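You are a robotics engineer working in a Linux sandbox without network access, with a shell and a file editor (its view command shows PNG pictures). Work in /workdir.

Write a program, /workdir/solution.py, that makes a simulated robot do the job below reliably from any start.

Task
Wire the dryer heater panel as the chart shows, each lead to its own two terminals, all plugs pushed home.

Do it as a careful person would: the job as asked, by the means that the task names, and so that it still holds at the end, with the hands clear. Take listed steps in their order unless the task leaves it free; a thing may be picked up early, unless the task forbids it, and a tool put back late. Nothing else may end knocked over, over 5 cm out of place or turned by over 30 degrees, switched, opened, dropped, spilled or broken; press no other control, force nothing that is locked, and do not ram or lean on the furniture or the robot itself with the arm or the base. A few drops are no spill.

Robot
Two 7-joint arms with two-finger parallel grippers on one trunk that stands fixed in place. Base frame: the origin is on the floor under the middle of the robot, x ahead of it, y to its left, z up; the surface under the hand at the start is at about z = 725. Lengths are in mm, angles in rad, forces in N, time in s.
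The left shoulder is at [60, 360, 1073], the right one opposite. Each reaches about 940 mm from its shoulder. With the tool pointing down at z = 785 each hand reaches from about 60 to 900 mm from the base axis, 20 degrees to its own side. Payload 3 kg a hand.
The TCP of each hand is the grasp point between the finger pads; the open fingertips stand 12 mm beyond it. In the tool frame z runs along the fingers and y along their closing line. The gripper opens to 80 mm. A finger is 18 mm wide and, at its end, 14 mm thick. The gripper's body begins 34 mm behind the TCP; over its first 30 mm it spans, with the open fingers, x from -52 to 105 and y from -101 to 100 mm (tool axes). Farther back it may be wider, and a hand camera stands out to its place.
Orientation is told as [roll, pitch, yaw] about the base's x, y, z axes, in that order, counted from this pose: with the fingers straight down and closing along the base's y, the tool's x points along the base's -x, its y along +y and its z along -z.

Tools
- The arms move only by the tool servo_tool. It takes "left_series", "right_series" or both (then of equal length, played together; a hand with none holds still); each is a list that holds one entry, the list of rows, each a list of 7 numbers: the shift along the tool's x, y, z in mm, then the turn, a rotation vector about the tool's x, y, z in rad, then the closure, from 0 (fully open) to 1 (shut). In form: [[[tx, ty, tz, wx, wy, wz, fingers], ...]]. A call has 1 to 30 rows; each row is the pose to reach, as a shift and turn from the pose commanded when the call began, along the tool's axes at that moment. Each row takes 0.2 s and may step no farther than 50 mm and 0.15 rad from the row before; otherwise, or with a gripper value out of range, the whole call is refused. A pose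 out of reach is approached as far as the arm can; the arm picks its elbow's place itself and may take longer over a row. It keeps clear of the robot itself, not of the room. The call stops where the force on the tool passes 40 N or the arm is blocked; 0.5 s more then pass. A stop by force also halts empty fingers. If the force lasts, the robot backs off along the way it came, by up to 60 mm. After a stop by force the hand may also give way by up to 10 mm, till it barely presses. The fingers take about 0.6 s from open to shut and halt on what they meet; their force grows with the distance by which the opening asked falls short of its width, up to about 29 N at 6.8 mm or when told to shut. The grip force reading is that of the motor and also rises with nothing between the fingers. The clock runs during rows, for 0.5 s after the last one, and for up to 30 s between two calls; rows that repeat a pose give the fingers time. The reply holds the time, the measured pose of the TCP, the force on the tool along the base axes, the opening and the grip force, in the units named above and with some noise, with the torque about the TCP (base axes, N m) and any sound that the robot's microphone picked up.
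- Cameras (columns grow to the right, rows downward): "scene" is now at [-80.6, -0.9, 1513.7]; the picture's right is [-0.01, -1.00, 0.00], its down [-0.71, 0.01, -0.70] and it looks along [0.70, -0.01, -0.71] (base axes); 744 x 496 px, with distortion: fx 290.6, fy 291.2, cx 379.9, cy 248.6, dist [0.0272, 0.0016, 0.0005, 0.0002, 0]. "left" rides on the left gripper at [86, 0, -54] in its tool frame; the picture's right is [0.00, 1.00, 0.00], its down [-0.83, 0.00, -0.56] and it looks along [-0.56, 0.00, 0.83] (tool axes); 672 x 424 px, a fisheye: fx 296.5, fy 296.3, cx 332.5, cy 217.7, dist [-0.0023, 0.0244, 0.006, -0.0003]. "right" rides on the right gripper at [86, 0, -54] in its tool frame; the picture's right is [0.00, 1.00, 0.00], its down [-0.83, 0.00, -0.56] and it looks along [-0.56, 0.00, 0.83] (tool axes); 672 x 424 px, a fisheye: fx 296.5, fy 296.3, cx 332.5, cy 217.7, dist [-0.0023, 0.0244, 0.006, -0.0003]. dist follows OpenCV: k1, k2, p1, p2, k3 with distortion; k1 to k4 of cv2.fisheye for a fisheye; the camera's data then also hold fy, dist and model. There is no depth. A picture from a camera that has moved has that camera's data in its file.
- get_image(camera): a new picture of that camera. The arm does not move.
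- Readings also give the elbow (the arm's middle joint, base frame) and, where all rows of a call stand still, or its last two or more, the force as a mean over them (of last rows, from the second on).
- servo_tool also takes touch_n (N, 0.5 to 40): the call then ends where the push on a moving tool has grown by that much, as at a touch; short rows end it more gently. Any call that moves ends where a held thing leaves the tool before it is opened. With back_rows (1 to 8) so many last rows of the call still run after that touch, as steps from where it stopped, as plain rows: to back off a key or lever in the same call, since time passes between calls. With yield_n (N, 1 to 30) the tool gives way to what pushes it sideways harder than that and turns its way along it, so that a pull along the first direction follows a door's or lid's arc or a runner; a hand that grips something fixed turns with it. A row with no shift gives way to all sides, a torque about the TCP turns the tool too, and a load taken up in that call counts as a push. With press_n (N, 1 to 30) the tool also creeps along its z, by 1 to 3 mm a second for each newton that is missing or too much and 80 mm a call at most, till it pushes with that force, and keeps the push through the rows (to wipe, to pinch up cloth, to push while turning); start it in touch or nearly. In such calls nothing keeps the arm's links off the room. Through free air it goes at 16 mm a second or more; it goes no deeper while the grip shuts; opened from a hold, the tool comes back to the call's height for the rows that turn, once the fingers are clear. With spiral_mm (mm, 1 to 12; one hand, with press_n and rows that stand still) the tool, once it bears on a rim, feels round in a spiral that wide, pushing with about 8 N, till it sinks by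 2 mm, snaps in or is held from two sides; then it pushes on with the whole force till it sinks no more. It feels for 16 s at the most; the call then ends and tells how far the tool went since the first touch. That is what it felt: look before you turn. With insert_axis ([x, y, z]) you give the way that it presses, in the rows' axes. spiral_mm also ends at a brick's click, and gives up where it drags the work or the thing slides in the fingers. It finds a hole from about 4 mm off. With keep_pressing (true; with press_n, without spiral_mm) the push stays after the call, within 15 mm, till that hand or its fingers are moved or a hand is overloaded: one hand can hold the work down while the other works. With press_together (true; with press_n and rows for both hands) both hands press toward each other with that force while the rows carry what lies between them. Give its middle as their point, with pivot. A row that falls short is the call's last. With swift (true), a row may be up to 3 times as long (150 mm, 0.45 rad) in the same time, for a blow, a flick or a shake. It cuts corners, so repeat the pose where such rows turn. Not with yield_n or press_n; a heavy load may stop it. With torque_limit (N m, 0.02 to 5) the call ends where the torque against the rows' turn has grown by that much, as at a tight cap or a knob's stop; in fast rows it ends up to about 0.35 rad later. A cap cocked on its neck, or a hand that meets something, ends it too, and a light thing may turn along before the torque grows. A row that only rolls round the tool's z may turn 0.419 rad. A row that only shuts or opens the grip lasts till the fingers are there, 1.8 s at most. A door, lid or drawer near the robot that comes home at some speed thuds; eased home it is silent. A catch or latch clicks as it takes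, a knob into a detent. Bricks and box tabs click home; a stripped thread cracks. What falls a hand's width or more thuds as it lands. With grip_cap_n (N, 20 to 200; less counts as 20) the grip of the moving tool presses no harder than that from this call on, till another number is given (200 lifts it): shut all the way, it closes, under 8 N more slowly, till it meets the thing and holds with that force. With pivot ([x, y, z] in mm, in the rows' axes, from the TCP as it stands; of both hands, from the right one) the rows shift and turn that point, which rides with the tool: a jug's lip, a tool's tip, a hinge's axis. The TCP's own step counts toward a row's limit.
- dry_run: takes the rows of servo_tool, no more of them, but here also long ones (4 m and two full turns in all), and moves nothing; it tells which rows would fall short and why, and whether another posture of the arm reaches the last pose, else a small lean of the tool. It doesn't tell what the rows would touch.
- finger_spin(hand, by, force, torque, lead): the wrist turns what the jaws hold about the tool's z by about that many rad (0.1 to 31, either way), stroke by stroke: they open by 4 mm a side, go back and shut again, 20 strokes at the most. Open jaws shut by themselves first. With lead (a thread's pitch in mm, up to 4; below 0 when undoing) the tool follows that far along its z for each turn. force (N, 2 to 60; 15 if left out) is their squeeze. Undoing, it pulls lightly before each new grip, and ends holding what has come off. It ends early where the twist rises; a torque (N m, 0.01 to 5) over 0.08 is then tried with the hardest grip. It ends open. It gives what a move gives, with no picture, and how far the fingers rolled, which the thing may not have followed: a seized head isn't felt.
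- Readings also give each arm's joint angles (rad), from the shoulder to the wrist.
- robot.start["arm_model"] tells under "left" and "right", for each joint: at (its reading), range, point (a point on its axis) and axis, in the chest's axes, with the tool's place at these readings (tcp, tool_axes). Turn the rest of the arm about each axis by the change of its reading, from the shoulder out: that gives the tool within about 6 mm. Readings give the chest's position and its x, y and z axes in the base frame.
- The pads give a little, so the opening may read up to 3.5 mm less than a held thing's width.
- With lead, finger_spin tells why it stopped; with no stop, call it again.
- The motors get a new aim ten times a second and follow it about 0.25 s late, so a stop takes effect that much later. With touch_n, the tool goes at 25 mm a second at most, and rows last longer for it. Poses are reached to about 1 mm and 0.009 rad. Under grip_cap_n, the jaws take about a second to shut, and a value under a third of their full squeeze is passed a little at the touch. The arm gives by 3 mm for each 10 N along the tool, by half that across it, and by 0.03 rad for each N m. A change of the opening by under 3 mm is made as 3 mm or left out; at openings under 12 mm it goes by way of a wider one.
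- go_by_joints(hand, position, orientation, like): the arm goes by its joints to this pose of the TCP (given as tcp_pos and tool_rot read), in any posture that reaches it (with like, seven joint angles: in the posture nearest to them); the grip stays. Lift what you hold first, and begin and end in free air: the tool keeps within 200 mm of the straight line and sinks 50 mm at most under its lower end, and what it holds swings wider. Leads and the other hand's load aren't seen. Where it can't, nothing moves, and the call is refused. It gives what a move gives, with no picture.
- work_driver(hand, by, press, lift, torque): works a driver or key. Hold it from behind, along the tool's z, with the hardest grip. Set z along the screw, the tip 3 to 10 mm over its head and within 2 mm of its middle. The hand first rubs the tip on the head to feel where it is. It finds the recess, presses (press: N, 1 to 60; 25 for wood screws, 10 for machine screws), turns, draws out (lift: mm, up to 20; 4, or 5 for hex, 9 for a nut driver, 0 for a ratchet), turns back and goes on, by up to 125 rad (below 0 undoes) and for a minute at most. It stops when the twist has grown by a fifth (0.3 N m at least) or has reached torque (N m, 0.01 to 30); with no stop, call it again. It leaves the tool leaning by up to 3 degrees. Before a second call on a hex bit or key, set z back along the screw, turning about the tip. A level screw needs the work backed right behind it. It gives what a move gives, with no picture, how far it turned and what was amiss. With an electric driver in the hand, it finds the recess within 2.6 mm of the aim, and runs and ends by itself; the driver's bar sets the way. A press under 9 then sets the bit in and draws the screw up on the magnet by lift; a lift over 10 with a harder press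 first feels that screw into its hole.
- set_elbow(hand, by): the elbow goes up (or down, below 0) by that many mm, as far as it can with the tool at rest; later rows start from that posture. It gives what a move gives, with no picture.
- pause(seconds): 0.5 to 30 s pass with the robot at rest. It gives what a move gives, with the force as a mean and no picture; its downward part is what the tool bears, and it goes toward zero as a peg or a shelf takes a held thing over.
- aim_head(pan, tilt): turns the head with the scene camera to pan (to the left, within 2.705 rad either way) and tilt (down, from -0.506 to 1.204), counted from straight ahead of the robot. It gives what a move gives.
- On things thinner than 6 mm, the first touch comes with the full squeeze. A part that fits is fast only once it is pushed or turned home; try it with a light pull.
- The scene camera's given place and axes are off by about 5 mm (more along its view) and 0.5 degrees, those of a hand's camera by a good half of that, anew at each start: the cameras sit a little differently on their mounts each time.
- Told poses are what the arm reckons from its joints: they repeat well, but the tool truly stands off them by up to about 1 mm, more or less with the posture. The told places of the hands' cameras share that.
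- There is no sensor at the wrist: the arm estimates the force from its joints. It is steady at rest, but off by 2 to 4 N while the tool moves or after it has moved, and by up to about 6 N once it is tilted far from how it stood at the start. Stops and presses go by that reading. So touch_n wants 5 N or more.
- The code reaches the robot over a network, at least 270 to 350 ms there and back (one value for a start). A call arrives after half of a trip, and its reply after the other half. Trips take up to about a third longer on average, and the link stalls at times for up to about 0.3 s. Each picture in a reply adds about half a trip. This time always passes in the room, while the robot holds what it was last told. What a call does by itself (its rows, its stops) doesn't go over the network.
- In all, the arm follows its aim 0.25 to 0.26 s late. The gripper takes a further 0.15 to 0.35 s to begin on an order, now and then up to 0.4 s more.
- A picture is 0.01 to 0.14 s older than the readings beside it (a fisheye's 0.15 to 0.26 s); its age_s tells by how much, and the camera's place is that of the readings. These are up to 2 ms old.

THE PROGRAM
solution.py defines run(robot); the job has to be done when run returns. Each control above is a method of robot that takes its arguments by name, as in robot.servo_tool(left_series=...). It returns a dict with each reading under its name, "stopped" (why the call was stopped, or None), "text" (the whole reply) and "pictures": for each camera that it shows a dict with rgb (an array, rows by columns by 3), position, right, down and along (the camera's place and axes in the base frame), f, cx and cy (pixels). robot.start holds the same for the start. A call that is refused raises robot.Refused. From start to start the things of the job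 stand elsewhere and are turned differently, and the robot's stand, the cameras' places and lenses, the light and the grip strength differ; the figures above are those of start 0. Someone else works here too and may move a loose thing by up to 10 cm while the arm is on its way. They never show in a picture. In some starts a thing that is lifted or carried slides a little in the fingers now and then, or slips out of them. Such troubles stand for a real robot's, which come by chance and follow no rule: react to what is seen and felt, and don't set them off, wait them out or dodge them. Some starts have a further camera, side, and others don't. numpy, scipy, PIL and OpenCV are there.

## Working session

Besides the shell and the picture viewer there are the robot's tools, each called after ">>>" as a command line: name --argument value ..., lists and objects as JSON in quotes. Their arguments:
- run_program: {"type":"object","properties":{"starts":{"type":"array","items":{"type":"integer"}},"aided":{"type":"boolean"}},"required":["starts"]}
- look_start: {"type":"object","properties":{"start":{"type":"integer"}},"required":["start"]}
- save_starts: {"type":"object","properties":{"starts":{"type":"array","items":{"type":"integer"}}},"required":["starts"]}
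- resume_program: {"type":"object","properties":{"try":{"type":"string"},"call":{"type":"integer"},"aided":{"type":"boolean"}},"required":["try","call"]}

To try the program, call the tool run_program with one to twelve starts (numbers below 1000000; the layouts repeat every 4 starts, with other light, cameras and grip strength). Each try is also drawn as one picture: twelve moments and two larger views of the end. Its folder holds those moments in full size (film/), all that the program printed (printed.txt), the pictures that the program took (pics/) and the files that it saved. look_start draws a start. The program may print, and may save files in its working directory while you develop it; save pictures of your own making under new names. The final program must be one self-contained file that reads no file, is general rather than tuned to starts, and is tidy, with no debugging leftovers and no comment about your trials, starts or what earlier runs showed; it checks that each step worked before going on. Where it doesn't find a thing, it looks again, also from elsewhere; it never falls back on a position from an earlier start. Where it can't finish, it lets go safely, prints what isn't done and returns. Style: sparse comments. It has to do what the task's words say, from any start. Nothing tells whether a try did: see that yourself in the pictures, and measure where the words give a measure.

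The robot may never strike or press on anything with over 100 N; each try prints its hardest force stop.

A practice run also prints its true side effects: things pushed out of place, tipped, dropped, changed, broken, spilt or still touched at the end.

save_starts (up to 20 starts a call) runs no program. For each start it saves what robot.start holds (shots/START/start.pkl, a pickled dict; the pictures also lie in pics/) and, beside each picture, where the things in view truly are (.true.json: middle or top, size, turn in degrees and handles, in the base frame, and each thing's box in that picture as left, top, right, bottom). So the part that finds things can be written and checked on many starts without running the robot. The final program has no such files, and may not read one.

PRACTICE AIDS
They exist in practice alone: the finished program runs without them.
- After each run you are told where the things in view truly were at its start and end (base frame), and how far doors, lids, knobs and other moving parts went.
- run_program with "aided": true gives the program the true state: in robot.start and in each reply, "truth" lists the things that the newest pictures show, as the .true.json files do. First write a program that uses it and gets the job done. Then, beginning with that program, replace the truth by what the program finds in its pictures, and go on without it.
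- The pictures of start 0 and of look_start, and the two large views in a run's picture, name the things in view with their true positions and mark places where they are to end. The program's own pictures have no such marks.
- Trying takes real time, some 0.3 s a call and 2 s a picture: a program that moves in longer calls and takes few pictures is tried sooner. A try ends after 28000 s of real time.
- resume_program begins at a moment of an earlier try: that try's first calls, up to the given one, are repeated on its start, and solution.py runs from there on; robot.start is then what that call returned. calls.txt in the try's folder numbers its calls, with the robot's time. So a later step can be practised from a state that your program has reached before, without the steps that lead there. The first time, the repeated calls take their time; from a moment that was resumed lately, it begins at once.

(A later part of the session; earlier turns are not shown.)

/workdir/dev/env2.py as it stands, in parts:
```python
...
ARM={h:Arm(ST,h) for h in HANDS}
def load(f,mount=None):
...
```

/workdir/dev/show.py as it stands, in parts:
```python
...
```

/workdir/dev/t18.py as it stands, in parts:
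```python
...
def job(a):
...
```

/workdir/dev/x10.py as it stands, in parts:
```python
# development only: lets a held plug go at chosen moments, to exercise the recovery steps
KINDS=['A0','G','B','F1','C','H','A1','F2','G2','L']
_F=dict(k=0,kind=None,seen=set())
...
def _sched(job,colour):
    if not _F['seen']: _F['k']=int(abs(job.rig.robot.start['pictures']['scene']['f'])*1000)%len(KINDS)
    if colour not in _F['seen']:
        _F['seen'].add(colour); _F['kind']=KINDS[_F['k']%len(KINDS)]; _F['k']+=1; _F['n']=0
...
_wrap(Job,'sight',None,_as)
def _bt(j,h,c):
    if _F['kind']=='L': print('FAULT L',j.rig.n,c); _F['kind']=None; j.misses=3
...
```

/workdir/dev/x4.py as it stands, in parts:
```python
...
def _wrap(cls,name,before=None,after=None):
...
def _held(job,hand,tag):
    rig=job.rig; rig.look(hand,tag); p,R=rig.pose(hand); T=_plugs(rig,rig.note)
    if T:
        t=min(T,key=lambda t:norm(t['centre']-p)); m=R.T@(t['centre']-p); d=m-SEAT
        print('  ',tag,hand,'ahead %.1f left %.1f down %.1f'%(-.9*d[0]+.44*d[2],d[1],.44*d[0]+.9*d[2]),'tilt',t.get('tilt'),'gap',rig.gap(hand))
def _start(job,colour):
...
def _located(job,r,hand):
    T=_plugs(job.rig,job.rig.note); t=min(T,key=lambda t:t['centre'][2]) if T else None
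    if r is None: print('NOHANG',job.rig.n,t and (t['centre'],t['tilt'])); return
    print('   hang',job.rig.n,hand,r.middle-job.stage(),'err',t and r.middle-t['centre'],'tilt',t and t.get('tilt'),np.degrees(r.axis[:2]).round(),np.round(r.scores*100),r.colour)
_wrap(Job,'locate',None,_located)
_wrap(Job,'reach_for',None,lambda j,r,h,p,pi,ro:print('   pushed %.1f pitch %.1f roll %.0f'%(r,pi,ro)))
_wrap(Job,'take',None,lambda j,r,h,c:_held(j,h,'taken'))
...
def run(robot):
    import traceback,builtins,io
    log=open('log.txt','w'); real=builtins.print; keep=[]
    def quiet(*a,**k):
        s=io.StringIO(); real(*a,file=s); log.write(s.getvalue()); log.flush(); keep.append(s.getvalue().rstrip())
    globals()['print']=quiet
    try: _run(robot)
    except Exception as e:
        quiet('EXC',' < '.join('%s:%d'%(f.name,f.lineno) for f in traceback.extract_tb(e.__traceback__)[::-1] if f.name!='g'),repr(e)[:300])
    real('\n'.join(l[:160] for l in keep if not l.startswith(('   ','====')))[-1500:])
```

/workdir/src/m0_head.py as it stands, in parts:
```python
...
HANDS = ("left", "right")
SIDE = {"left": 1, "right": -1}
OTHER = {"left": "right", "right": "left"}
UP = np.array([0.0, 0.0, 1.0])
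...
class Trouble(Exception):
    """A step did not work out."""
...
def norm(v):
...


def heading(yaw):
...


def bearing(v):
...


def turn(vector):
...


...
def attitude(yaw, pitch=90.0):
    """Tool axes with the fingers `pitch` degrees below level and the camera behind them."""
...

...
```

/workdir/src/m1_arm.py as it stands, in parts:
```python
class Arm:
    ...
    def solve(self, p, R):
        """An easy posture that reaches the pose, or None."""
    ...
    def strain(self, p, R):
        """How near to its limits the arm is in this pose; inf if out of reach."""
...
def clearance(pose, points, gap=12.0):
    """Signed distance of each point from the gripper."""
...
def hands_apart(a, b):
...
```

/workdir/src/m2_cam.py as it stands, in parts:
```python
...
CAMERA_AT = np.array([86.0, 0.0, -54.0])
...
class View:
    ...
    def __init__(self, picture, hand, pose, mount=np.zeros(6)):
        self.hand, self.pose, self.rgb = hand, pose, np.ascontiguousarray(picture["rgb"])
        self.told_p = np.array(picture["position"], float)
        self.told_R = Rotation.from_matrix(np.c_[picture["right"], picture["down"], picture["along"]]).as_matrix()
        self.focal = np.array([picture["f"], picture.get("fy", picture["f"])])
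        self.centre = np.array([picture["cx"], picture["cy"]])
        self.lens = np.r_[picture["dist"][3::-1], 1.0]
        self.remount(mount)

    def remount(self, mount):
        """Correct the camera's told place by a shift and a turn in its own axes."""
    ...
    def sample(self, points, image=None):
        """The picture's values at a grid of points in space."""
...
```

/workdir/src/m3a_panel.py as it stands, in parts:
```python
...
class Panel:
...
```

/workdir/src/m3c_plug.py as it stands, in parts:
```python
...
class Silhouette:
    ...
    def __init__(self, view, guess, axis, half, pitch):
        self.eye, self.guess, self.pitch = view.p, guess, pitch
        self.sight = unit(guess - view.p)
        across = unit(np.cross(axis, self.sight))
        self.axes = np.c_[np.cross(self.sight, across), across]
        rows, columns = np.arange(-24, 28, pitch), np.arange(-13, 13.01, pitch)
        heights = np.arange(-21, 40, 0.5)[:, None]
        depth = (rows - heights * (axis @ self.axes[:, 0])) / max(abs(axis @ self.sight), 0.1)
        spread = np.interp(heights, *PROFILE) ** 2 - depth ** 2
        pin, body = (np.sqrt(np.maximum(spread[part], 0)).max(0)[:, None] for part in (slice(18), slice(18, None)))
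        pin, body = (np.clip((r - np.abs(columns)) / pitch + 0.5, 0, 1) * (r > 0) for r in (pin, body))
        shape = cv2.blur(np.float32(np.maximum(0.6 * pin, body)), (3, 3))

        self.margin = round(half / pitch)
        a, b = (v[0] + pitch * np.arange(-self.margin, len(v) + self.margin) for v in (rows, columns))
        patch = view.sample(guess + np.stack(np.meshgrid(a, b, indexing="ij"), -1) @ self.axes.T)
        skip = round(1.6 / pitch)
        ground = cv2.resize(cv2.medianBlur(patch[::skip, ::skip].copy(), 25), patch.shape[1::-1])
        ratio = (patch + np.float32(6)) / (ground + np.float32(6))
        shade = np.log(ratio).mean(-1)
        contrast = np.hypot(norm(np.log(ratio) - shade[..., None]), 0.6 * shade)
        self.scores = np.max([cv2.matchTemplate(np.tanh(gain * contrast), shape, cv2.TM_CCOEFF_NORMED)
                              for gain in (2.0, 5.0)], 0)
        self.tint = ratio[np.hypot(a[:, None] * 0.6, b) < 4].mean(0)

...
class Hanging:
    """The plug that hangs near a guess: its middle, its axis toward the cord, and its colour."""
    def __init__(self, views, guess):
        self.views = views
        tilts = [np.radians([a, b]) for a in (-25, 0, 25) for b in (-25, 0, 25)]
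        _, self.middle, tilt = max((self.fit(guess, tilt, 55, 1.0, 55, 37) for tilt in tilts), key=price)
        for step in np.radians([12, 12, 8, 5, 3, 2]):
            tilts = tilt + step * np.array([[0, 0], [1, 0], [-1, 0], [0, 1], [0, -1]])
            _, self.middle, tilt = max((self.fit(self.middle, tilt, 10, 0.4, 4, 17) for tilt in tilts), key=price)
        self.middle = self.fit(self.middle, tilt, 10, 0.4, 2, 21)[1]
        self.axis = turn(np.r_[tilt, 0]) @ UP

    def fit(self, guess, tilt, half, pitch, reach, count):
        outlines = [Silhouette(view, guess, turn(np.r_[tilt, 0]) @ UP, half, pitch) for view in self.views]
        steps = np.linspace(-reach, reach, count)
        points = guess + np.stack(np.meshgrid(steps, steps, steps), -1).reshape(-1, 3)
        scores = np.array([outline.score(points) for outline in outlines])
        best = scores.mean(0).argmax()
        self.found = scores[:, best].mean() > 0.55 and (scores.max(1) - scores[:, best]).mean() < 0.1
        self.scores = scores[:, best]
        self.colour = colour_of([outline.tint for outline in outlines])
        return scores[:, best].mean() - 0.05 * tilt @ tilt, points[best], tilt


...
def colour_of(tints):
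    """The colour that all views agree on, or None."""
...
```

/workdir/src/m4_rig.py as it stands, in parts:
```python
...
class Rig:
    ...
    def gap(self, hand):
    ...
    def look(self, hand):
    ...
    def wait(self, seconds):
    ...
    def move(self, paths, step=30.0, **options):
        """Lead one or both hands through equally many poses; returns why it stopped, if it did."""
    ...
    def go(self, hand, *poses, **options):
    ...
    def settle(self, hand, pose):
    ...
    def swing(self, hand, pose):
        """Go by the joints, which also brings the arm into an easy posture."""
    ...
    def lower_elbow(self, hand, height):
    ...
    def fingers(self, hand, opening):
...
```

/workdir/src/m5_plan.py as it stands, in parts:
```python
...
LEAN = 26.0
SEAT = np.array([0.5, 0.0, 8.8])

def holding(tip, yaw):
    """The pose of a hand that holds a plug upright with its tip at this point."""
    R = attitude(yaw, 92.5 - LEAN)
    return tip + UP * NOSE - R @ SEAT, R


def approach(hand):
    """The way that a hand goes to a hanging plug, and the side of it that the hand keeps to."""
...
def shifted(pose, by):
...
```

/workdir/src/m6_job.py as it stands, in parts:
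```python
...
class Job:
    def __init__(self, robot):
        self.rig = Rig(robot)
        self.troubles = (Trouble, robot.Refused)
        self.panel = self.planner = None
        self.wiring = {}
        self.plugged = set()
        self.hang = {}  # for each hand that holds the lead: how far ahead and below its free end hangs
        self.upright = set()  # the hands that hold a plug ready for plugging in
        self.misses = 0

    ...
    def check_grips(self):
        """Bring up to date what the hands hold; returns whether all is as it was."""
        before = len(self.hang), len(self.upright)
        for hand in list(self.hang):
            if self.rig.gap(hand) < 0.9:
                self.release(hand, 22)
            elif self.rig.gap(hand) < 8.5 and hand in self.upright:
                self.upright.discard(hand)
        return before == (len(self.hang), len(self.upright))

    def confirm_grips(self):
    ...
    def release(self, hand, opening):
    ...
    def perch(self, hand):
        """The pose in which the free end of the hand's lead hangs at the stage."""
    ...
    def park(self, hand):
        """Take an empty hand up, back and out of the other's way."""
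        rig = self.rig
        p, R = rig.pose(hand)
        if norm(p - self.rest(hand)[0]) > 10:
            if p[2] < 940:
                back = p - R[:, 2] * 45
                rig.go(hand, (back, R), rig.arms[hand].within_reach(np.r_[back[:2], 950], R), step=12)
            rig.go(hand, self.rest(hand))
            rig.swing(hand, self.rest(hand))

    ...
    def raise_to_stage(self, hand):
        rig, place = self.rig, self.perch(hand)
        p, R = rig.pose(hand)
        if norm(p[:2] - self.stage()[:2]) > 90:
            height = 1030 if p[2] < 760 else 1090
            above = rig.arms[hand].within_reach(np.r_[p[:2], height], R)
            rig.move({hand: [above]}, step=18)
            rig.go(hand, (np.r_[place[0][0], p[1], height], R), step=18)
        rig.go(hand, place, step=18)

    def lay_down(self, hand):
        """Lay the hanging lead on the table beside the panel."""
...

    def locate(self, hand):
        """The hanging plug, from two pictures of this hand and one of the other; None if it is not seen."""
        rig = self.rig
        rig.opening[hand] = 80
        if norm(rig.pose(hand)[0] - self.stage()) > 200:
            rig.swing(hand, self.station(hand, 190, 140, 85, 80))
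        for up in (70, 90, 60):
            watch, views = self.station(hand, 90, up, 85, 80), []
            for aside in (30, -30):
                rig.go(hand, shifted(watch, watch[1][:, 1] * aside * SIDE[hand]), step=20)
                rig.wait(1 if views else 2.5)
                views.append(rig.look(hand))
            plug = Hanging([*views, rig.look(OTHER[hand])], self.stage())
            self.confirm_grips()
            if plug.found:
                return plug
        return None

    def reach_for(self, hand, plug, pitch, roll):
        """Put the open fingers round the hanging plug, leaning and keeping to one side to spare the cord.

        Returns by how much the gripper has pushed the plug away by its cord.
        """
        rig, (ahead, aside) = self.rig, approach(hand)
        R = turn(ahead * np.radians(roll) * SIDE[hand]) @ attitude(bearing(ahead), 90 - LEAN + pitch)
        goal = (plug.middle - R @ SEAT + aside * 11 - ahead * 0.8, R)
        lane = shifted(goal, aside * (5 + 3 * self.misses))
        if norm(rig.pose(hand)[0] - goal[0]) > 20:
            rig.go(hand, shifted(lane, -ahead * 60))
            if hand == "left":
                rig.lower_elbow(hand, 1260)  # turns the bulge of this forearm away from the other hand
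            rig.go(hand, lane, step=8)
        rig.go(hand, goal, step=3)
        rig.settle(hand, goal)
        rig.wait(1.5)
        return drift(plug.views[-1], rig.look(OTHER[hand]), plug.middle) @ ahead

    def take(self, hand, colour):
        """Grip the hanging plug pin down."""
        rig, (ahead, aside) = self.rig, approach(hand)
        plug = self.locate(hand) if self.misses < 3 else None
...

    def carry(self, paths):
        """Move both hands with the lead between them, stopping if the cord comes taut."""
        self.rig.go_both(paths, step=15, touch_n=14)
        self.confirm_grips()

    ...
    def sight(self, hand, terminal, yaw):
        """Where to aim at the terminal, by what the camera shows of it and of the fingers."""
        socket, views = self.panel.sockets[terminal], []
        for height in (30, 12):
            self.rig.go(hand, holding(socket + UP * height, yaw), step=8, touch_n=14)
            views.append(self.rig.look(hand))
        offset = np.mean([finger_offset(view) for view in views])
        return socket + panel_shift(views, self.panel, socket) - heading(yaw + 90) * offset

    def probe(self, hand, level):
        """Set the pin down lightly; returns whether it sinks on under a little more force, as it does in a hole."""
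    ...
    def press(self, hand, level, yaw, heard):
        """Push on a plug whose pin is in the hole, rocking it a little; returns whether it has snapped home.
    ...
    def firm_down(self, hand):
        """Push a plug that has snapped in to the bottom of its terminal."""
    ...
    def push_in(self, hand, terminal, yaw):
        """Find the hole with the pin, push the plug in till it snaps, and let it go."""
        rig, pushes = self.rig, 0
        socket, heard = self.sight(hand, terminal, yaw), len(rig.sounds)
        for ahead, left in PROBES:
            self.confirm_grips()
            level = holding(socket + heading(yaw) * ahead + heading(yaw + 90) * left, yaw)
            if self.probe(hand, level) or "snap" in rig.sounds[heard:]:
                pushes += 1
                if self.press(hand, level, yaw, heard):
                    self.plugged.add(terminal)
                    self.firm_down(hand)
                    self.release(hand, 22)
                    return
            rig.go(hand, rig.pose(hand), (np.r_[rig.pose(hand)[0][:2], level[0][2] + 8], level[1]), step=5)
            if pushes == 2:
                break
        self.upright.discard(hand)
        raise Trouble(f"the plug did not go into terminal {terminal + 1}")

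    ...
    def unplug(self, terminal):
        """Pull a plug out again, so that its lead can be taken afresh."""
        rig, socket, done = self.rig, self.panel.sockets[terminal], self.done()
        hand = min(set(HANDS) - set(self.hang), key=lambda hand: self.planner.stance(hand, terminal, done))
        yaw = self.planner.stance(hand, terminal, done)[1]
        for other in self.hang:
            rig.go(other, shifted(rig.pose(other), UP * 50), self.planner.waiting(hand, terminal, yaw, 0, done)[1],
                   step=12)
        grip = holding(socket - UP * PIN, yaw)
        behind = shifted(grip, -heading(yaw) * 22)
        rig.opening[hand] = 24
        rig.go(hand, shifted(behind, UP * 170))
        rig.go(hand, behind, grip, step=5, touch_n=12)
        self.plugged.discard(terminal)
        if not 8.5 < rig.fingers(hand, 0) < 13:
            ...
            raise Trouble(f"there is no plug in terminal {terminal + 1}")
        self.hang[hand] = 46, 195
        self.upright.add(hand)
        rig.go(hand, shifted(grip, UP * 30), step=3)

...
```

```bash
cd /workdir; cat dev/sv.py; R=runs/043_start40; python3 dev/sv.py 3 0.8 $R/v0187* $R/v0191* $R/v0196* $R/v0202* $R/v0205* $R/v0207*
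```

```text
exec(open('/workdir/dev/env2.py').read())
ims=[]
for f in sys.argv[3:]:
    im=bgr(load(f)) if f.endswith('pkl') else cv2.imread(f)
    im=im.copy(); cv2.putText(im,os.path.basename(f)[:-4],(5,20),0,.6,(0,255,255),2); ims.append(im)
grid(ims,int(sys.argv[1]),s=float(sys.argv[2]))
```

View /workdir/dev/a.png

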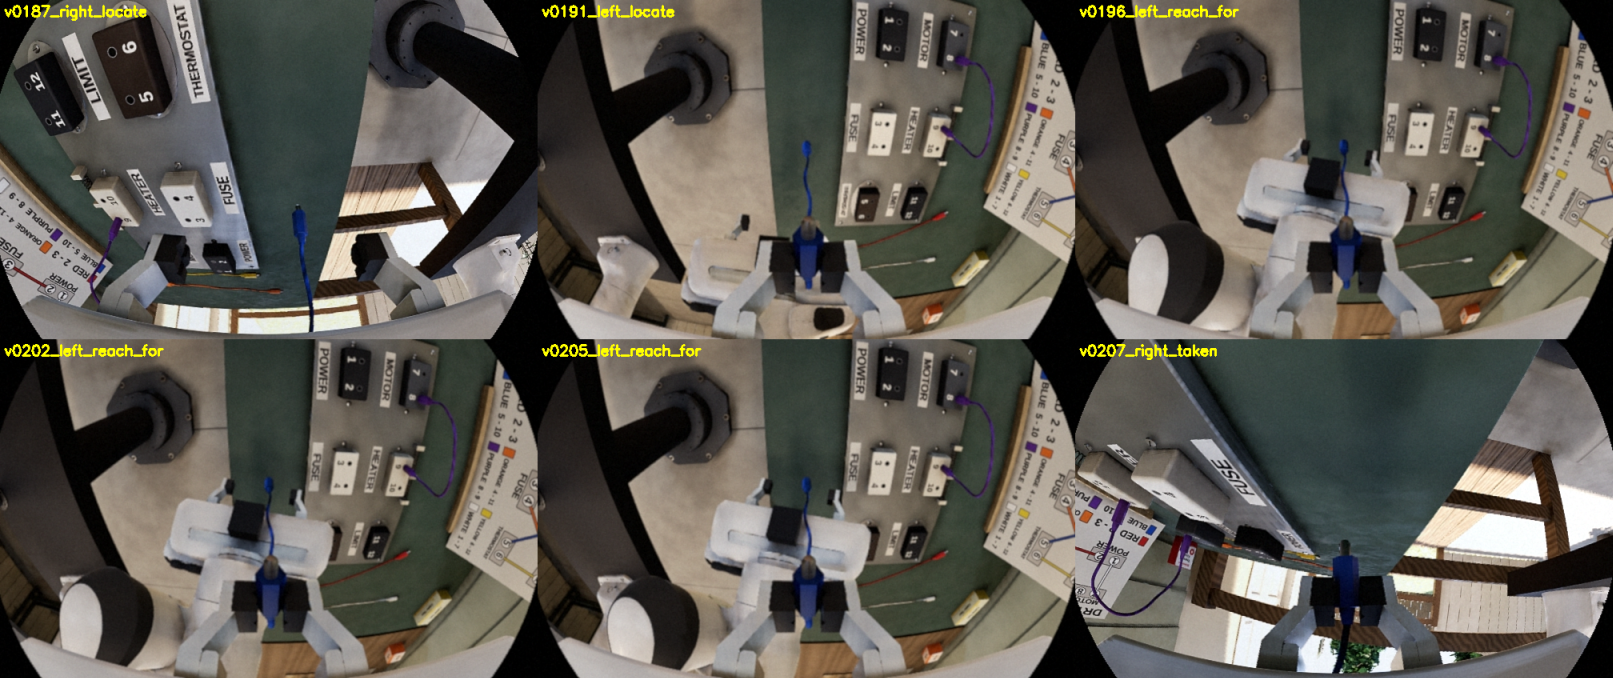

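```bash
cd /workdir; python3 - <<'EOF'
import re,glob,numpy as np
seqs=[];X=[]
for d in sorted(glob.glob('runs/03[5-9]_*')+glob.glob('runs/043_*')):
    try: L=open(d+'/log.txt').read().split('\n')
    except: continue
    cur=[];clean=True
    for l in L:
        if l.startswith('====='): clean=True
        if l.startswith(('FAULT','Setback')): clean=False
        if 'hang ' in l: cur=[]; hang=l.strip()
        m=re.search(r'pushed (\S+) pitch (\S+)',l)
        if m: cur.append((float(m[1]),float(m[2])))
        m=re.search(r'taken (\w+) ahead (\S+) left (\S+) down (\S+)',l)
        if m and cur and clean: X.append((cur[-1][0],float(m[2]),m[1]=='left'))
        if cur and clean and len(cur)>1 and ('pushed' not in l and not l.startswith('   [')): print(d[5:],hang[:40],cur,l.strip()[:60]); cur=[]
X=np.array(X); X=X[np.abs(X[:,1])<10]
for s in (0,1):
    Y=X[X[:,2]==s]; print(len(Y),np.polyfit(Y[:,0],Y[:,1],1),np.corrcoef(Y[:,0],Y[:,1])[0,1],Y[:,:2].mean(0),Y[:,:2].std(0))
EOF
```

```text
037_start35 hang 295 left [-0.2  7.1 -5.3] err [   0 [(3.9, 0.0), (3.9, -3.9), (4.1, -7.8)] taken left ahead 3.3 left 0.1 down 1.4 tilt 11 gap 10.9
043_start40 hang 191 right [ 1.9 -9.7 -3.8] err [ 0. [(2.9, 0.0), (4.8, -2.9), (4.9, -7.7)] taken right ahead 5.1 left -0.7 down 5.2 tilt 12 gap 11.2
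043_start42 hang 259 left [-6.6 -7.9  3.1] err [-0.7 [(3.3, -11.2), (0.0, -14.5)] ===== white 334 673.3
043_start43 hang 675 left [-1.6 -4.8  7.1] err [-1.1 [(2.6, -24.0), (2.6, -26.6), (2.6, -29.2)] ===== orange 765 1488.5
64 [0.71432055 1.27745449] 0.713283245466568 [0.025     1.2953125] [1.200781   1.20252725]
64 [0.81134063 0.17778213] 0.6939100365452125 [-0.5484375 -0.2671875] [1.07441731 1.25624125]
```

```bash
cd /workdir; cat > dev/t19.py <<'EOF'
exec(open('/workdir/dev/env2.py').read())
stage=np.array([568,29,795.])
def station(hand,back,up,facing,pitch):
    yaw=-facing*SIDE[hand]; return stage-heading(yaw)*back+UP*up,attitude(yaw,pitch)
panel=Panel([740,29,761.5],0)
for hand in HANDS:
  for hang in ((58,234),(46,195)):
    holder=station(OTHER[hand],*hang,90,90)
    for facing,back,up,pitch in ((20,80,70,85),(35,85,70,85),(45,90,70,80),(60,90,70,80),(85,90,70,80),(110,90,70,80),(125,90,70,80)):
        pose=station(hand,back,up,facing,pitch); q=ARM[hand].solve(*pose)
        cam=pose[0]+pose[1]@CAMERA_AT; d=stage-cam
        bg=[cam+(stage+UP*h-cam)*(cam[2]-725)/(cam[2]-795-h) for h in (-21,12,40)]
        links={h:ARM[h].links(*p) for h,p in ((hand,pose),(OTHER[hand],holder))}
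        print(hand,hang,facing,'strain %.2f'%ARM[hand].strain(*pose),'apart %.0f'%hands_apart(pose,holder),'links %.0f'%(norm(links['left'][:,None]-links['right']).min()),'%.0f'%min(clearance(pose,links[OTHER[hand]]).min(),clearance(holder,links[hand]).min()),'dist %.0f elev %.0f'%(norm(d),np.degrees(np.arcsin(-d[2]/norm(d)))),'bg x',[round(b[0]) for b in bg])
EOF
python3 dev/t19.py
```

```text
left (58, 234) 20 strain 0.03 apart 11 links 142 70 dist 206 elev 34 bg x [625, 694, 799]
left (58, 234) 35 strain 0.02 apart 31 links 156 94 dist 210 elev 34 bg x [619, 681, 775]
left (58, 234) 45 strain 0.03 apart 60 links 182 119 dist 214 elev 30 bg x [617, 679, 778]
left (58, 234) 60 strain 0.03 apart 76 links 188 123 dist 214 elev 30 bg x [603, 646, 716]
left (58, 234) 85 strain 0.02 apart 83 links 193 130 dist 214 elev 30 bg x [574, 582, 594]
left (58, 234) 110 strain 0.01 apart 79 links 191 126 dist 214 elev 30 bg x [544, 514, 467]
left (58, 234) 125 strain 0.01 apart 72 links 186 121 dist 214 elev 30 bg x [528, 478, 398]
left (46, 195) 20 strain 0.03 apart -1 links 123 57 dist 206 elev 34 bg x [625, 694, 799]
left (46, 195) 35 strain 0.02 apart 19 links 136 73 dist 210 elev 34 bg x [619, 681, 775]
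left (46, 195) 45 strain 0.03 apart 43 links 163 101 dist 214 elev 30 bg x [617, 679, 778]
left (46, 195) 60 strain 0.03 apart 59 links 169 105 dist 214 elev 30 bg x [603, 646, 716]
left (46, 195) 85 strain 0.02 apart 64 links 173 111 dist 214 elev 30 bg x [574, 582, 594]
left (46, 195) 110 strain 0.01 apart 61 links 171 108 dist 214 elev 30 bg x [544, 514, 467]
left (46, 195) 125 strain 0.01 apart 56 links 166 104 dist 214 elev 30 bg x [528, 478, 398]
right (58, 234) 20 strain 0.03 apart 11 links 142 70 dist 206 elev 34 bg x [625, 694, 799]
right (58, 234) 35 strain 0.02 apart 31 links 155 94 dist 210 elev 34 bg x [619, 681, 775]
right (58, 234) 45 strain 0.03 apart 60 links 182 119 dist 214 elev 30 bg x [617, 679, 778]
right (58, 234) 60 strain 0.02 apart 76 links 188 123 dist 214 elev 30 bg x [603, 646, 716]
right (58, 234) 85 strain 0.02 apart 83 links 193 130 dist 214 elev 30 bg x [574, 582, 594]
right (58, 234) 110 strain 0.01 apart 79 links 191 126 dist 214 elev 30 bg x [544, 514, 467]
right (58, 234) 125 strain 0.01 apart 72 links 187 121 dist 214 elev 30 bg x [528, 478, 398]
right (46, 195) 20 strain 0.03 apart -1 links 123 57 dist 206 elev 34 bg x [625, 694, 799]
right (46, 195) 35 strain 0.02 apart 19 links 136 73 dist 210 elev 34 bg x [619, 681, 775]
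right (46, 195) 45 strain 0.03 apart 43 links 163 101 dist 214 elev 30 bg x [617, 679, 778]
right (46, 195) 60 strain 0.02 apart 59 links 169 105 dist 214 elev 30 bg x [603, 646, 716]
right (46, 195) 85 strain 0.02 apart 64 links 173 111 dist 214 elev 30 bg x [574, 582, 594]
right (46, 195) 110 strain 0.01 apart 61 links 171 108 dist 214 elev 30 bg x [544, 514, 467]
right (46, 195) 125 strain 0.01 apart 56 links 167 104 dist 214 elev 30 bg x [528, 478, 398]
```

```bash
cd /workdir; python3 - <<'EOF'
import re,glob,numpy as np,collections
D=collections.defaultdict(list)
for d in sorted(glob.glob('runs/03[4-9]_*')+glob.glob('runs/043_*')):
    try: L=open(d+'/log.txt').read().split('\n')
    except: continue
    s=int(d.split('start')[1]); first=False
    for l in L:
        if l.startswith('====='): c=l.split()[1]; first=(d,c) not in D.get('seen',[]); D['seen'].append((d,c))
        m=re.search(r'(lifted \d+ \w+|dragged) \[\s*(\S+)\s+(\S+)',l)
        if m and first: D[s%4,c].append((s,m[1][0],round(float(m[2])),round(float(m[3])))); first=False
del D['seen']
for k in sorted(D): print(k,' '.join('%s%d,%d'%x[1:] for x in D[k]))
EOF
```

```text
(0, 'blue') l563,266 l561,267 l562,265 l563,265 l563,266 l563,268 l563,266
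(0, 'orange') l614,411 l613,412 l613,411 l611,411 l612,412 l613,412
(0, 'purple') d703,-221 d696,-220 d696,-221 d696,-220 d698,-220 d698,-220 d697,-220
(0, 'red') l642,-284 l640,-286 l641,-284 l642,-283 l639,-284 l642,-283 l639,-283
(0, 'white') l662,-374 l660,-374 l659,-374 l660,-374 l659,-373 l662,-372 l661,-373
(0, 'yellow') l654,295 l655,295 l653,295 l653,295 l654,296
(1, 'blue') l624,333 l622,331 l621,332 l622,332 l623,332 l623,332 l623,332
(1, 'orange') l641,443 l638,443 l638,443 l639,444 l639,443 l642,443 l639,443
(1, 'purple') d678,-220 d670,-220 d669,-220 d677,-219 d672,-219 d680,-220 d670,-220
(1, 'red') l645,-283 l644,-284 l642,-284 l645,-282 l645,-284 l642,-283 l642,-283
(1, 'white') l547,-372 l548,-373 l546,-374 l546,-371 l547,-372 l547,-372 l548,-372
(1, 'yellow') l558,296 l556,295 l556,295 l557,296 l557,296 l559,296 l557,296
(2, 'blue') l641,326 l640,324 l640,324 l641,324 l639,324 l641,325
(2, 'orange') l665,429 l666,428 l664,428 l665,428 l663,428 l666,429
(2, 'purple') l551,-182 l551,-183 l550,-182 l551,-181 l549,-182 l552,-184
(2, 'red') l634,-271 l634,-272 l633,-273 l635,-273 l633,-272 l634,-273
(2, 'white') l647,-338 l645,-337 l645,-338 l646,-338 l646,-338 l647,-338
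(2, 'yellow') l573,246 l573,246 l572,246 l573,246 l573,246 l574,246
(3, 'blue') l575,430 l574,428 l575,431 l573,427 l575,429
(3, 'orange') l639,441 l637,440 l638,443 l639,440 l637,441
(3, 'purple') l606,-220 l602,-221 l604,-217 l604,-221 l604,-220
(3, 'red') l549,-268 l547,-268 l549,-266 l547,-268 l547,-268
(3, 'white') l584,-315 l581,-317 l583,-313 l582,-316 l582,-316
(3, 'yellow') l623,302 l622,301 l622,303 l623,301 l623,301
```

```bash
cd /workdir; python3 - <<'EOF'
exec(open('/workdir/dev/env2.py').read())
fs=sorted(glob.glob('runs/043_start41/v07[56]*locate*')+glob.glob('runs/043_start41/v0[89]*locate*'))
print(fs)
v=load(fs[0])
for t in v.d['truth']:
    if 'red' in t['name']: print(t)
EOF
R=runs/043_start41; python3 dev/sv.py 3 0.8 $(ls $R/v07[56]*locate* $R/v09[56]*locate*)
```

```text
['runs/043_start41/v0762_left_locate.pkl', 'runs/043_start41/v0765_left_locate.pkl', 'runs/043_start41/v0766_right_locate.pkl', 'runs/043_start41/v0802_left_locate.pkl', 'runs/043_start41/v0805_left_locate.pkl', 'runs/043_start41/v0806_right_locate.pkl', 'runs/043_start41/v0824_right_locate.pkl', 'runs/043_start41/v0827_right_locate.pkl', 'runs/043_start41/v0828_left_locate.pkl', 'runs/043_start41/v0961_left_locate.pkl', 'runs/043_start41/v0964_left_locate.pkl', 'runs/043_start41/v0965_right_locate.pkl']
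{'name': 'red lead', 'centre': [565.0, 28.0, 921.0], 'corners': [[569.0, -11.0, 996.0], [562.0, 49.0, 839.0], [561.0, 49.0, 835.0], [569.0, -11.0, 996.0]], 'top_z': 1010.0}
{'name': 'red plug', 'centre': [569.0, -19.0, 978.0], 'size': [11.0, 12.0, 42.0], 'yaw': 92.0, 'tilt': 23, 'foot_top_z': [956.0, 999.0]}
{'name': 'red plug', 'centre': [567.0, 23.0, 801.0], 'size': [11.0, 12.0, 42.0], 'yaw': 90.0, 'tilt': 44, 'foot_top_z': [782.0, 820.0]}
```

View /workdir/dev/a.png

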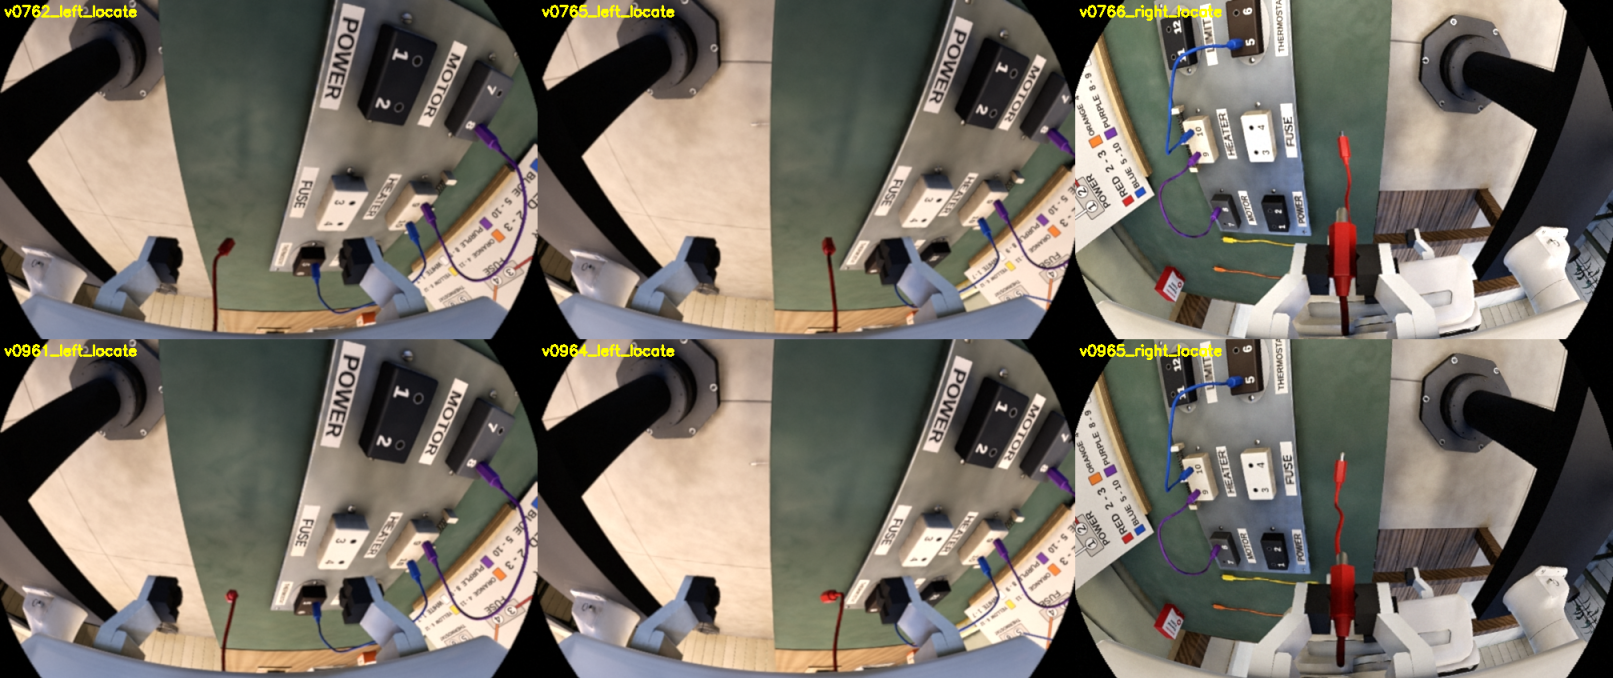

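```bash
cd /workdir; grep -h -A6 "press failed" runs/03[5-9]_*/log.txt runs/043*/log.txt | grep -E "press failed| in [0-9]|SLOW" | cut -c1-140 | head -40; cp -r src dev/src_039
```

```text
   press failed 272 1.7/1.2 2.8/2.8 2.8/0.5 P21-
   press failed 1356 2.0/1.8 1.8/1.8 2.0/1.8 2.0/0.2 P23-
   press failed 1497 1.7/1.6 1.8/0.0 P30-
   press failed 1589 1.7/1.6 1.8/0.0 P30- -5.1/-5.1 -6.5/-6.5 -5.1/-5.1 -5.2/-5.2 -5.1/-5.2 -5.3/-5.2 -5.1/-5.2 -5.1/-5.0 -4.9/-4.9 -5.2/-6.
   press failed 887 -0.7/-1.3 -1.1/-3.3 P36-
   press failed 1024 -4.1/-7.1 P36-
   press failed 1160 -8.0/-9.8 P33-
   press failed 1295 -8.1/-10.3 P34-
   press failed 1438 -5.4/-7.6 P32-
   press failed 1579 -7.7/-8.3 -8.1/-9.2 P31-
   press failed 2006 4.7/-1.4 P33-
   press failed 1303 10.6/9.9 9.8/9.5 10.3/10.3 8.2/8.2 10.8/10.7 8.5/8.7 9.2/8.5 9.1/9.3 9.5/9.6 10.8/10.8 10.3/10.4 8.4/8.5 8.6/5.8 P26-
   press failed 1348 10.6/9.9 9.8/9.5 10.3/10.3 8.2/8.2 10.8/10.7 8.5/8.7 9.2/8.5 9.1/9.3 9.5/9.6 10.8/10.8 10.3/10.4 8.4/8.5 8.6/5.8 P26- 1
   press failed 1449 -3.9/-7.8 P30-
   press failed 1640 -0.3/-6.2 P35-
   press failed 1133 10.1/9.7 8.2/7.9 8.6/8.4 7.2/7.4 9.5/9.5 4.8/2.5 P30-
   press failed 741 3.1/2.9 2.9/2.9 2.9/2.8 1.7/1.4 2.6/2.5 2.3/0.6 P31-
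   press failed 778 3.1/2.9 2.9/2.9 2.9/2.8 1.7/1.4 2.6/2.5 2.3/0.6 P31- -6.4/-9.2 P29-
   press failed 1246 3.1/3.0 3.0/3.0 3.0/3.0 2.9/1.4 P27-
   press failed 1409 4.0/3.6 3.8/3.6 3.7/3.6 3.8/2.1 P29-
   press failed 1457 4.0/3.6 3.8/3.6 3.7/3.6 3.8/2.1 P29- -2.8/-2.8 -2.7/-4.0 P34-
```

```bash
cd /workdir; python3 - <<'EOF'
def sub(f,*pairs):
    s=open(f).read()
    for old,new in pairs:
        assert s.count(old)==1,(f,old,s.count(old))
        s=s.replace(old,new)
    open(f,'w').write(s)
sub('src/m2_cam.py',('''        self.remount(mount)

''','''        self.ground = None  # the same picture without the thing that is looked for, if there is one
        self.remount(mount)

'''))
sub('src/m3c_plug.py',('''        patch = view.sample(guess + np.stack(np.meshgrid(a, b, indexing="ij"), -1) @ self.axes.T)
        skip = round(1.6 / pitch)
        ground = cv2.resize(cv2.medianBlur(patch[::skip, ::skip].copy(), 25), patch.shape[1::-1])
''','''        grid = guess + np.stack(np.meshgrid(a, b, indexing="ij"), -1) @ self.axes.T
        patch, skip = view.sample(grid), round(1.6 / pitch)
        if view.ground is None:
            ground = cv2.resize(cv2.medianBlur(patch[::skip, ::skip].copy(), 25), patch.shape[1::-1])
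        else:
            ground = view.sample(grid, view.ground)
'''),('for a in (-25, 0, 25) for b','for a in (-50, -25, 0, 25, 50) for b'),
('colour_of([outline.tint for outline in outlines])','colour_of([o.tint for o, view in zip(outlines, self.views) if view.ground is None])'))
sub('src/m5_plan.py',('''def holding(tip, yaw):
    """The pose of a hand that holds a plug upright with its tip at this point."""
    R = attitude(yaw, 92.5 - LEAN)
''','''def holding(tip, yaw, lean=LEAN):
    """The pose of a hand that holds a plug upright, with its tip at this point, at this angle to the fingers."""
    R = attitude(yaw, 92.5 - lean)
'''))
s=open('src/m6_job.py').read()
a=s.index('    def locate(self'); b=s.index('    def carry(self')
s=s[:a]+'''    def locate(self, hand):
        """The hanging plug, from three pictures of this hand and one of the other; None if it is not seen."""
        rig, holder = self.rig, OTHER[hand]
        rig.opening[hand] = 80
        if norm(rig.pose(hand)[0] - self.stage()) > 200:
            rig.swing(hand, self.station(hand, 190, 140, 85, 80))
        for up in (70, 90, 60):
            rig.go(holder, shifted(self.perch(holder), UP * 80), step=10)
            rig.go(hand, self.station(hand, 95, up, 40, 80), step=20)
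            without = rig.look(hand)
            rig.go(holder, self.perch(holder), step=10)
            rig.wait(2.5)
            watch, views = self.station(hand, 90, up, 85, 80), [rig.look(hand)]
            views[0].ground = without.rgb
            for aside in (30, -30):
                rig.go(hand, shifted(watch, watch[1][:, 1] * aside * SIDE[hand]), step=20)
                rig.wait(1)
                views.append(rig.look(hand))
            plug = Hanging([*views, rig.look(holder)], self.stage())
            self.confirm_grips()
            if plug.found:
                return plug
        return None

    def reach_for(self, hand, plug, pitch, roll):
        """Put the open fingers round the hanging plug, leaning and keeping to one side to spare the cord."""
        rig, (ahead, aside) = self.rig, approach(hand)
        R = turn(ahead * np.radians(roll) * SIDE[hand]) @ attitude(bearing(ahead), 90 - LEAN + pitch)
        goal, followed = (plug.middle - R @ SEAT + aside * 11 - ahead * 0.8, R), 0
        lane = shifted(goal, aside * (5 + 3 * self.misses))
        rig.go(hand, shifted(lane, -ahead * 60))
        if hand == "left":
            rig.lower_elbow(hand, 1260)  # turns the bulge of this forearm away from the other hand
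        rig.go(hand, lane, step=8)
        for tolerance in (1.8, 2.2, 3.5):
            rig.go(hand, shifted(goal, ahead * followed), step=3)
            rig.settle(hand, shifted(goal, ahead * followed))
            rig.wait(1.5)
            moved = drift(plug.views[-1], rig.look(OTHER[hand]), plug.middle) @ ahead
            if abs(moved - followed) < tolerance:
                return
            if abs(moved) > 10:
                break
            followed = moved
        raise Trouble("the hanging plug gave way to the gripper")

    def take(self, hand, colour):
        """Grip the hanging plug pin down."""
        rig, (ahead, aside) = self.rig, approach(hand)
        plug = self.locate(hand) if self.misses < 3 else None
        pitch, roll = np.degrees(np.arcsin(plug.axis @ np.c_[ahead, aside])) if plug else (0, 0)
        if not (plug and plug.colour in (colour, None) and -60 < pitch < 16 and abs(roll) < 35):
            self.park(hand)
            self.lay_down(OTHER[hand])
            raise Trouble(f"no {colour} plug hung fit to be taken")
        own_pitch = np.clip(pitch, -28, 8)
        self.misses += 1
        try:
            self.reach_for(hand, plug, own_pitch, np.clip(10 + roll, 10, 25))
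            if not 8.5 < rig.fingers(hand, 0) < 13:
                raise Trouble("the fingers missed the hanging plug")
        except Trouble:
            self.release(hand, 80)
            rig.go(hand, shifted(rig.pose(hand), -ahead * 60), step=15)
            raise
        self.hang[hand], self.misses = (46, 195), 0
        self.upright[hand] = LEAN + pitch - own_pitch

'''+s[b:]
open('src/m6_job.py','w').write(s)
sub('src/m6_job.py',
('self.upright = set()  # the hands that hold a plug ready for plugging in','self.upright = {}  # for each hand that holds a plug ready for plugging in: its angle to the fingers'),
('''            elif self.rig.gap(hand) < 8.5 and hand in self.upright:
                self.upright.discard(hand)''','''            elif self.rig.gap(hand) < 8.5:
                self.upright.pop(hand, None)'''),
('''        self.upright.discard(hand)
        self.rig.fingers''','''        self.upright.pop(hand, None)
        self.rig.fingers'''),
('holding(socket + UP * height, yaw), step=8','holding(socket + UP * height, yaw, self.upright[hand]), step=8'),
('''        rig, pushes = self.rig, 0
        socket, heard = self.sight(hand, terminal, yaw), len(rig.sounds)
''','''        rig = self.rig
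        socket, heard = self.sight(hand, terminal, yaw), len(rig.sounds)
'''),
('''            level = holding(socket + heading(yaw) * ahead + heading(yaw + 90) * left, yaw)
            if self.probe(hand, level) or "snap" in rig.sounds[heard:]:
                pushes += 1
                if self.press(hand, level, yaw, heard):
                    self.plugged.add(terminal)
                    self.firm_down(hand)
                    self.release(hand, 22)
                    return
''','''            level = holding(socket + heading(yaw) * ahead + heading(yaw + 90) * left, yaw, self.upright[hand])
            entered = self.probe(hand, level) or "snap" in rig.sounds[heard:]
            if entered and self.press(hand, level, yaw, heard):
                self.plugged.add(terminal)
                self.firm_down(hand)
                self.release(hand, 22)
                return
'''),
('''            if pushes == 2:
                break
        self.upright.discard(hand)
''','''            if entered:
                break
        del self.upright[hand]
'''),
('''        self.hang[hand] = 46, 195
        self.upright.add(hand)
''','''        self.hang[hand], self.upright[hand] = (46, 195), LEAN
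'''),
('''            rig.go(hand, (np.r_[place[0][0], p[1], height], R), step=18)
''','''            beside = np.r_[place[0][0], p[1], height]
            if rig.move({hand: [(beside, R)]}, step=18):
                self.confirm_grips()
                rig.swing(hand, (beside, place[1]))
'''))
sub('dev/x4.py',("t and t.get('tilt'),np.degrees(r.axis[:2]).round()","t and (t.get('tilt'),t.get('yaw')),np.degrees(np.arcsin(r.axis[:2])).round()"),
("_wrap(Job,'reach_for',None,lambda j,r,h,p,pi,ro:print('   pushed %.1f pitch %.1f roll %.0f'%(r,pi,ro)))",
"""_dr=drift
def drift(a,b,p):
    r=_dr(a,b,p); print('   pushed %.1f'%(r@approach(OTHER[b.hand])[0])); return r"""),
("'gap',rig.gap(hand))","'gap',rig.gap(hand),'lean %.0f'%job.upright.get(hand,-99))"))
sub('dev/x10.py',("KINDS=['A0','G','B','F1','C','H','A1','F2','G2','L']","KINDS=['R1','G','F1','R2','H','F2','G2','N']"),
("abs(job.rig.robot.start['pictures']['scene']['f'])*1000","abs(sum(job.rig.robot.start['pictures']['scene']['position']))*1000/7"),
("def _bt(","""_pi=Job.push_in
def _pi2(j,h,t,y):
    if _F['kind']=='R1' or (_F['kind']=='R2' and len(j.hang)==1):
        print('FAULT',_F['kind'],j.rig.n,j.rig.note,h); _F['kind']=None; del j.upright[h]; raise Trouble('regrip')
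    _pi(j,h,t,y)
Job.push_in=_pi2
def _bt("""))
EOF
sed -i 's/\[-1500:\])/[-600:])/' dev/x4.py
./build.sh src/dbg.py dev/x4.py dev/x10.py
```

```text
1572 solution.py
```

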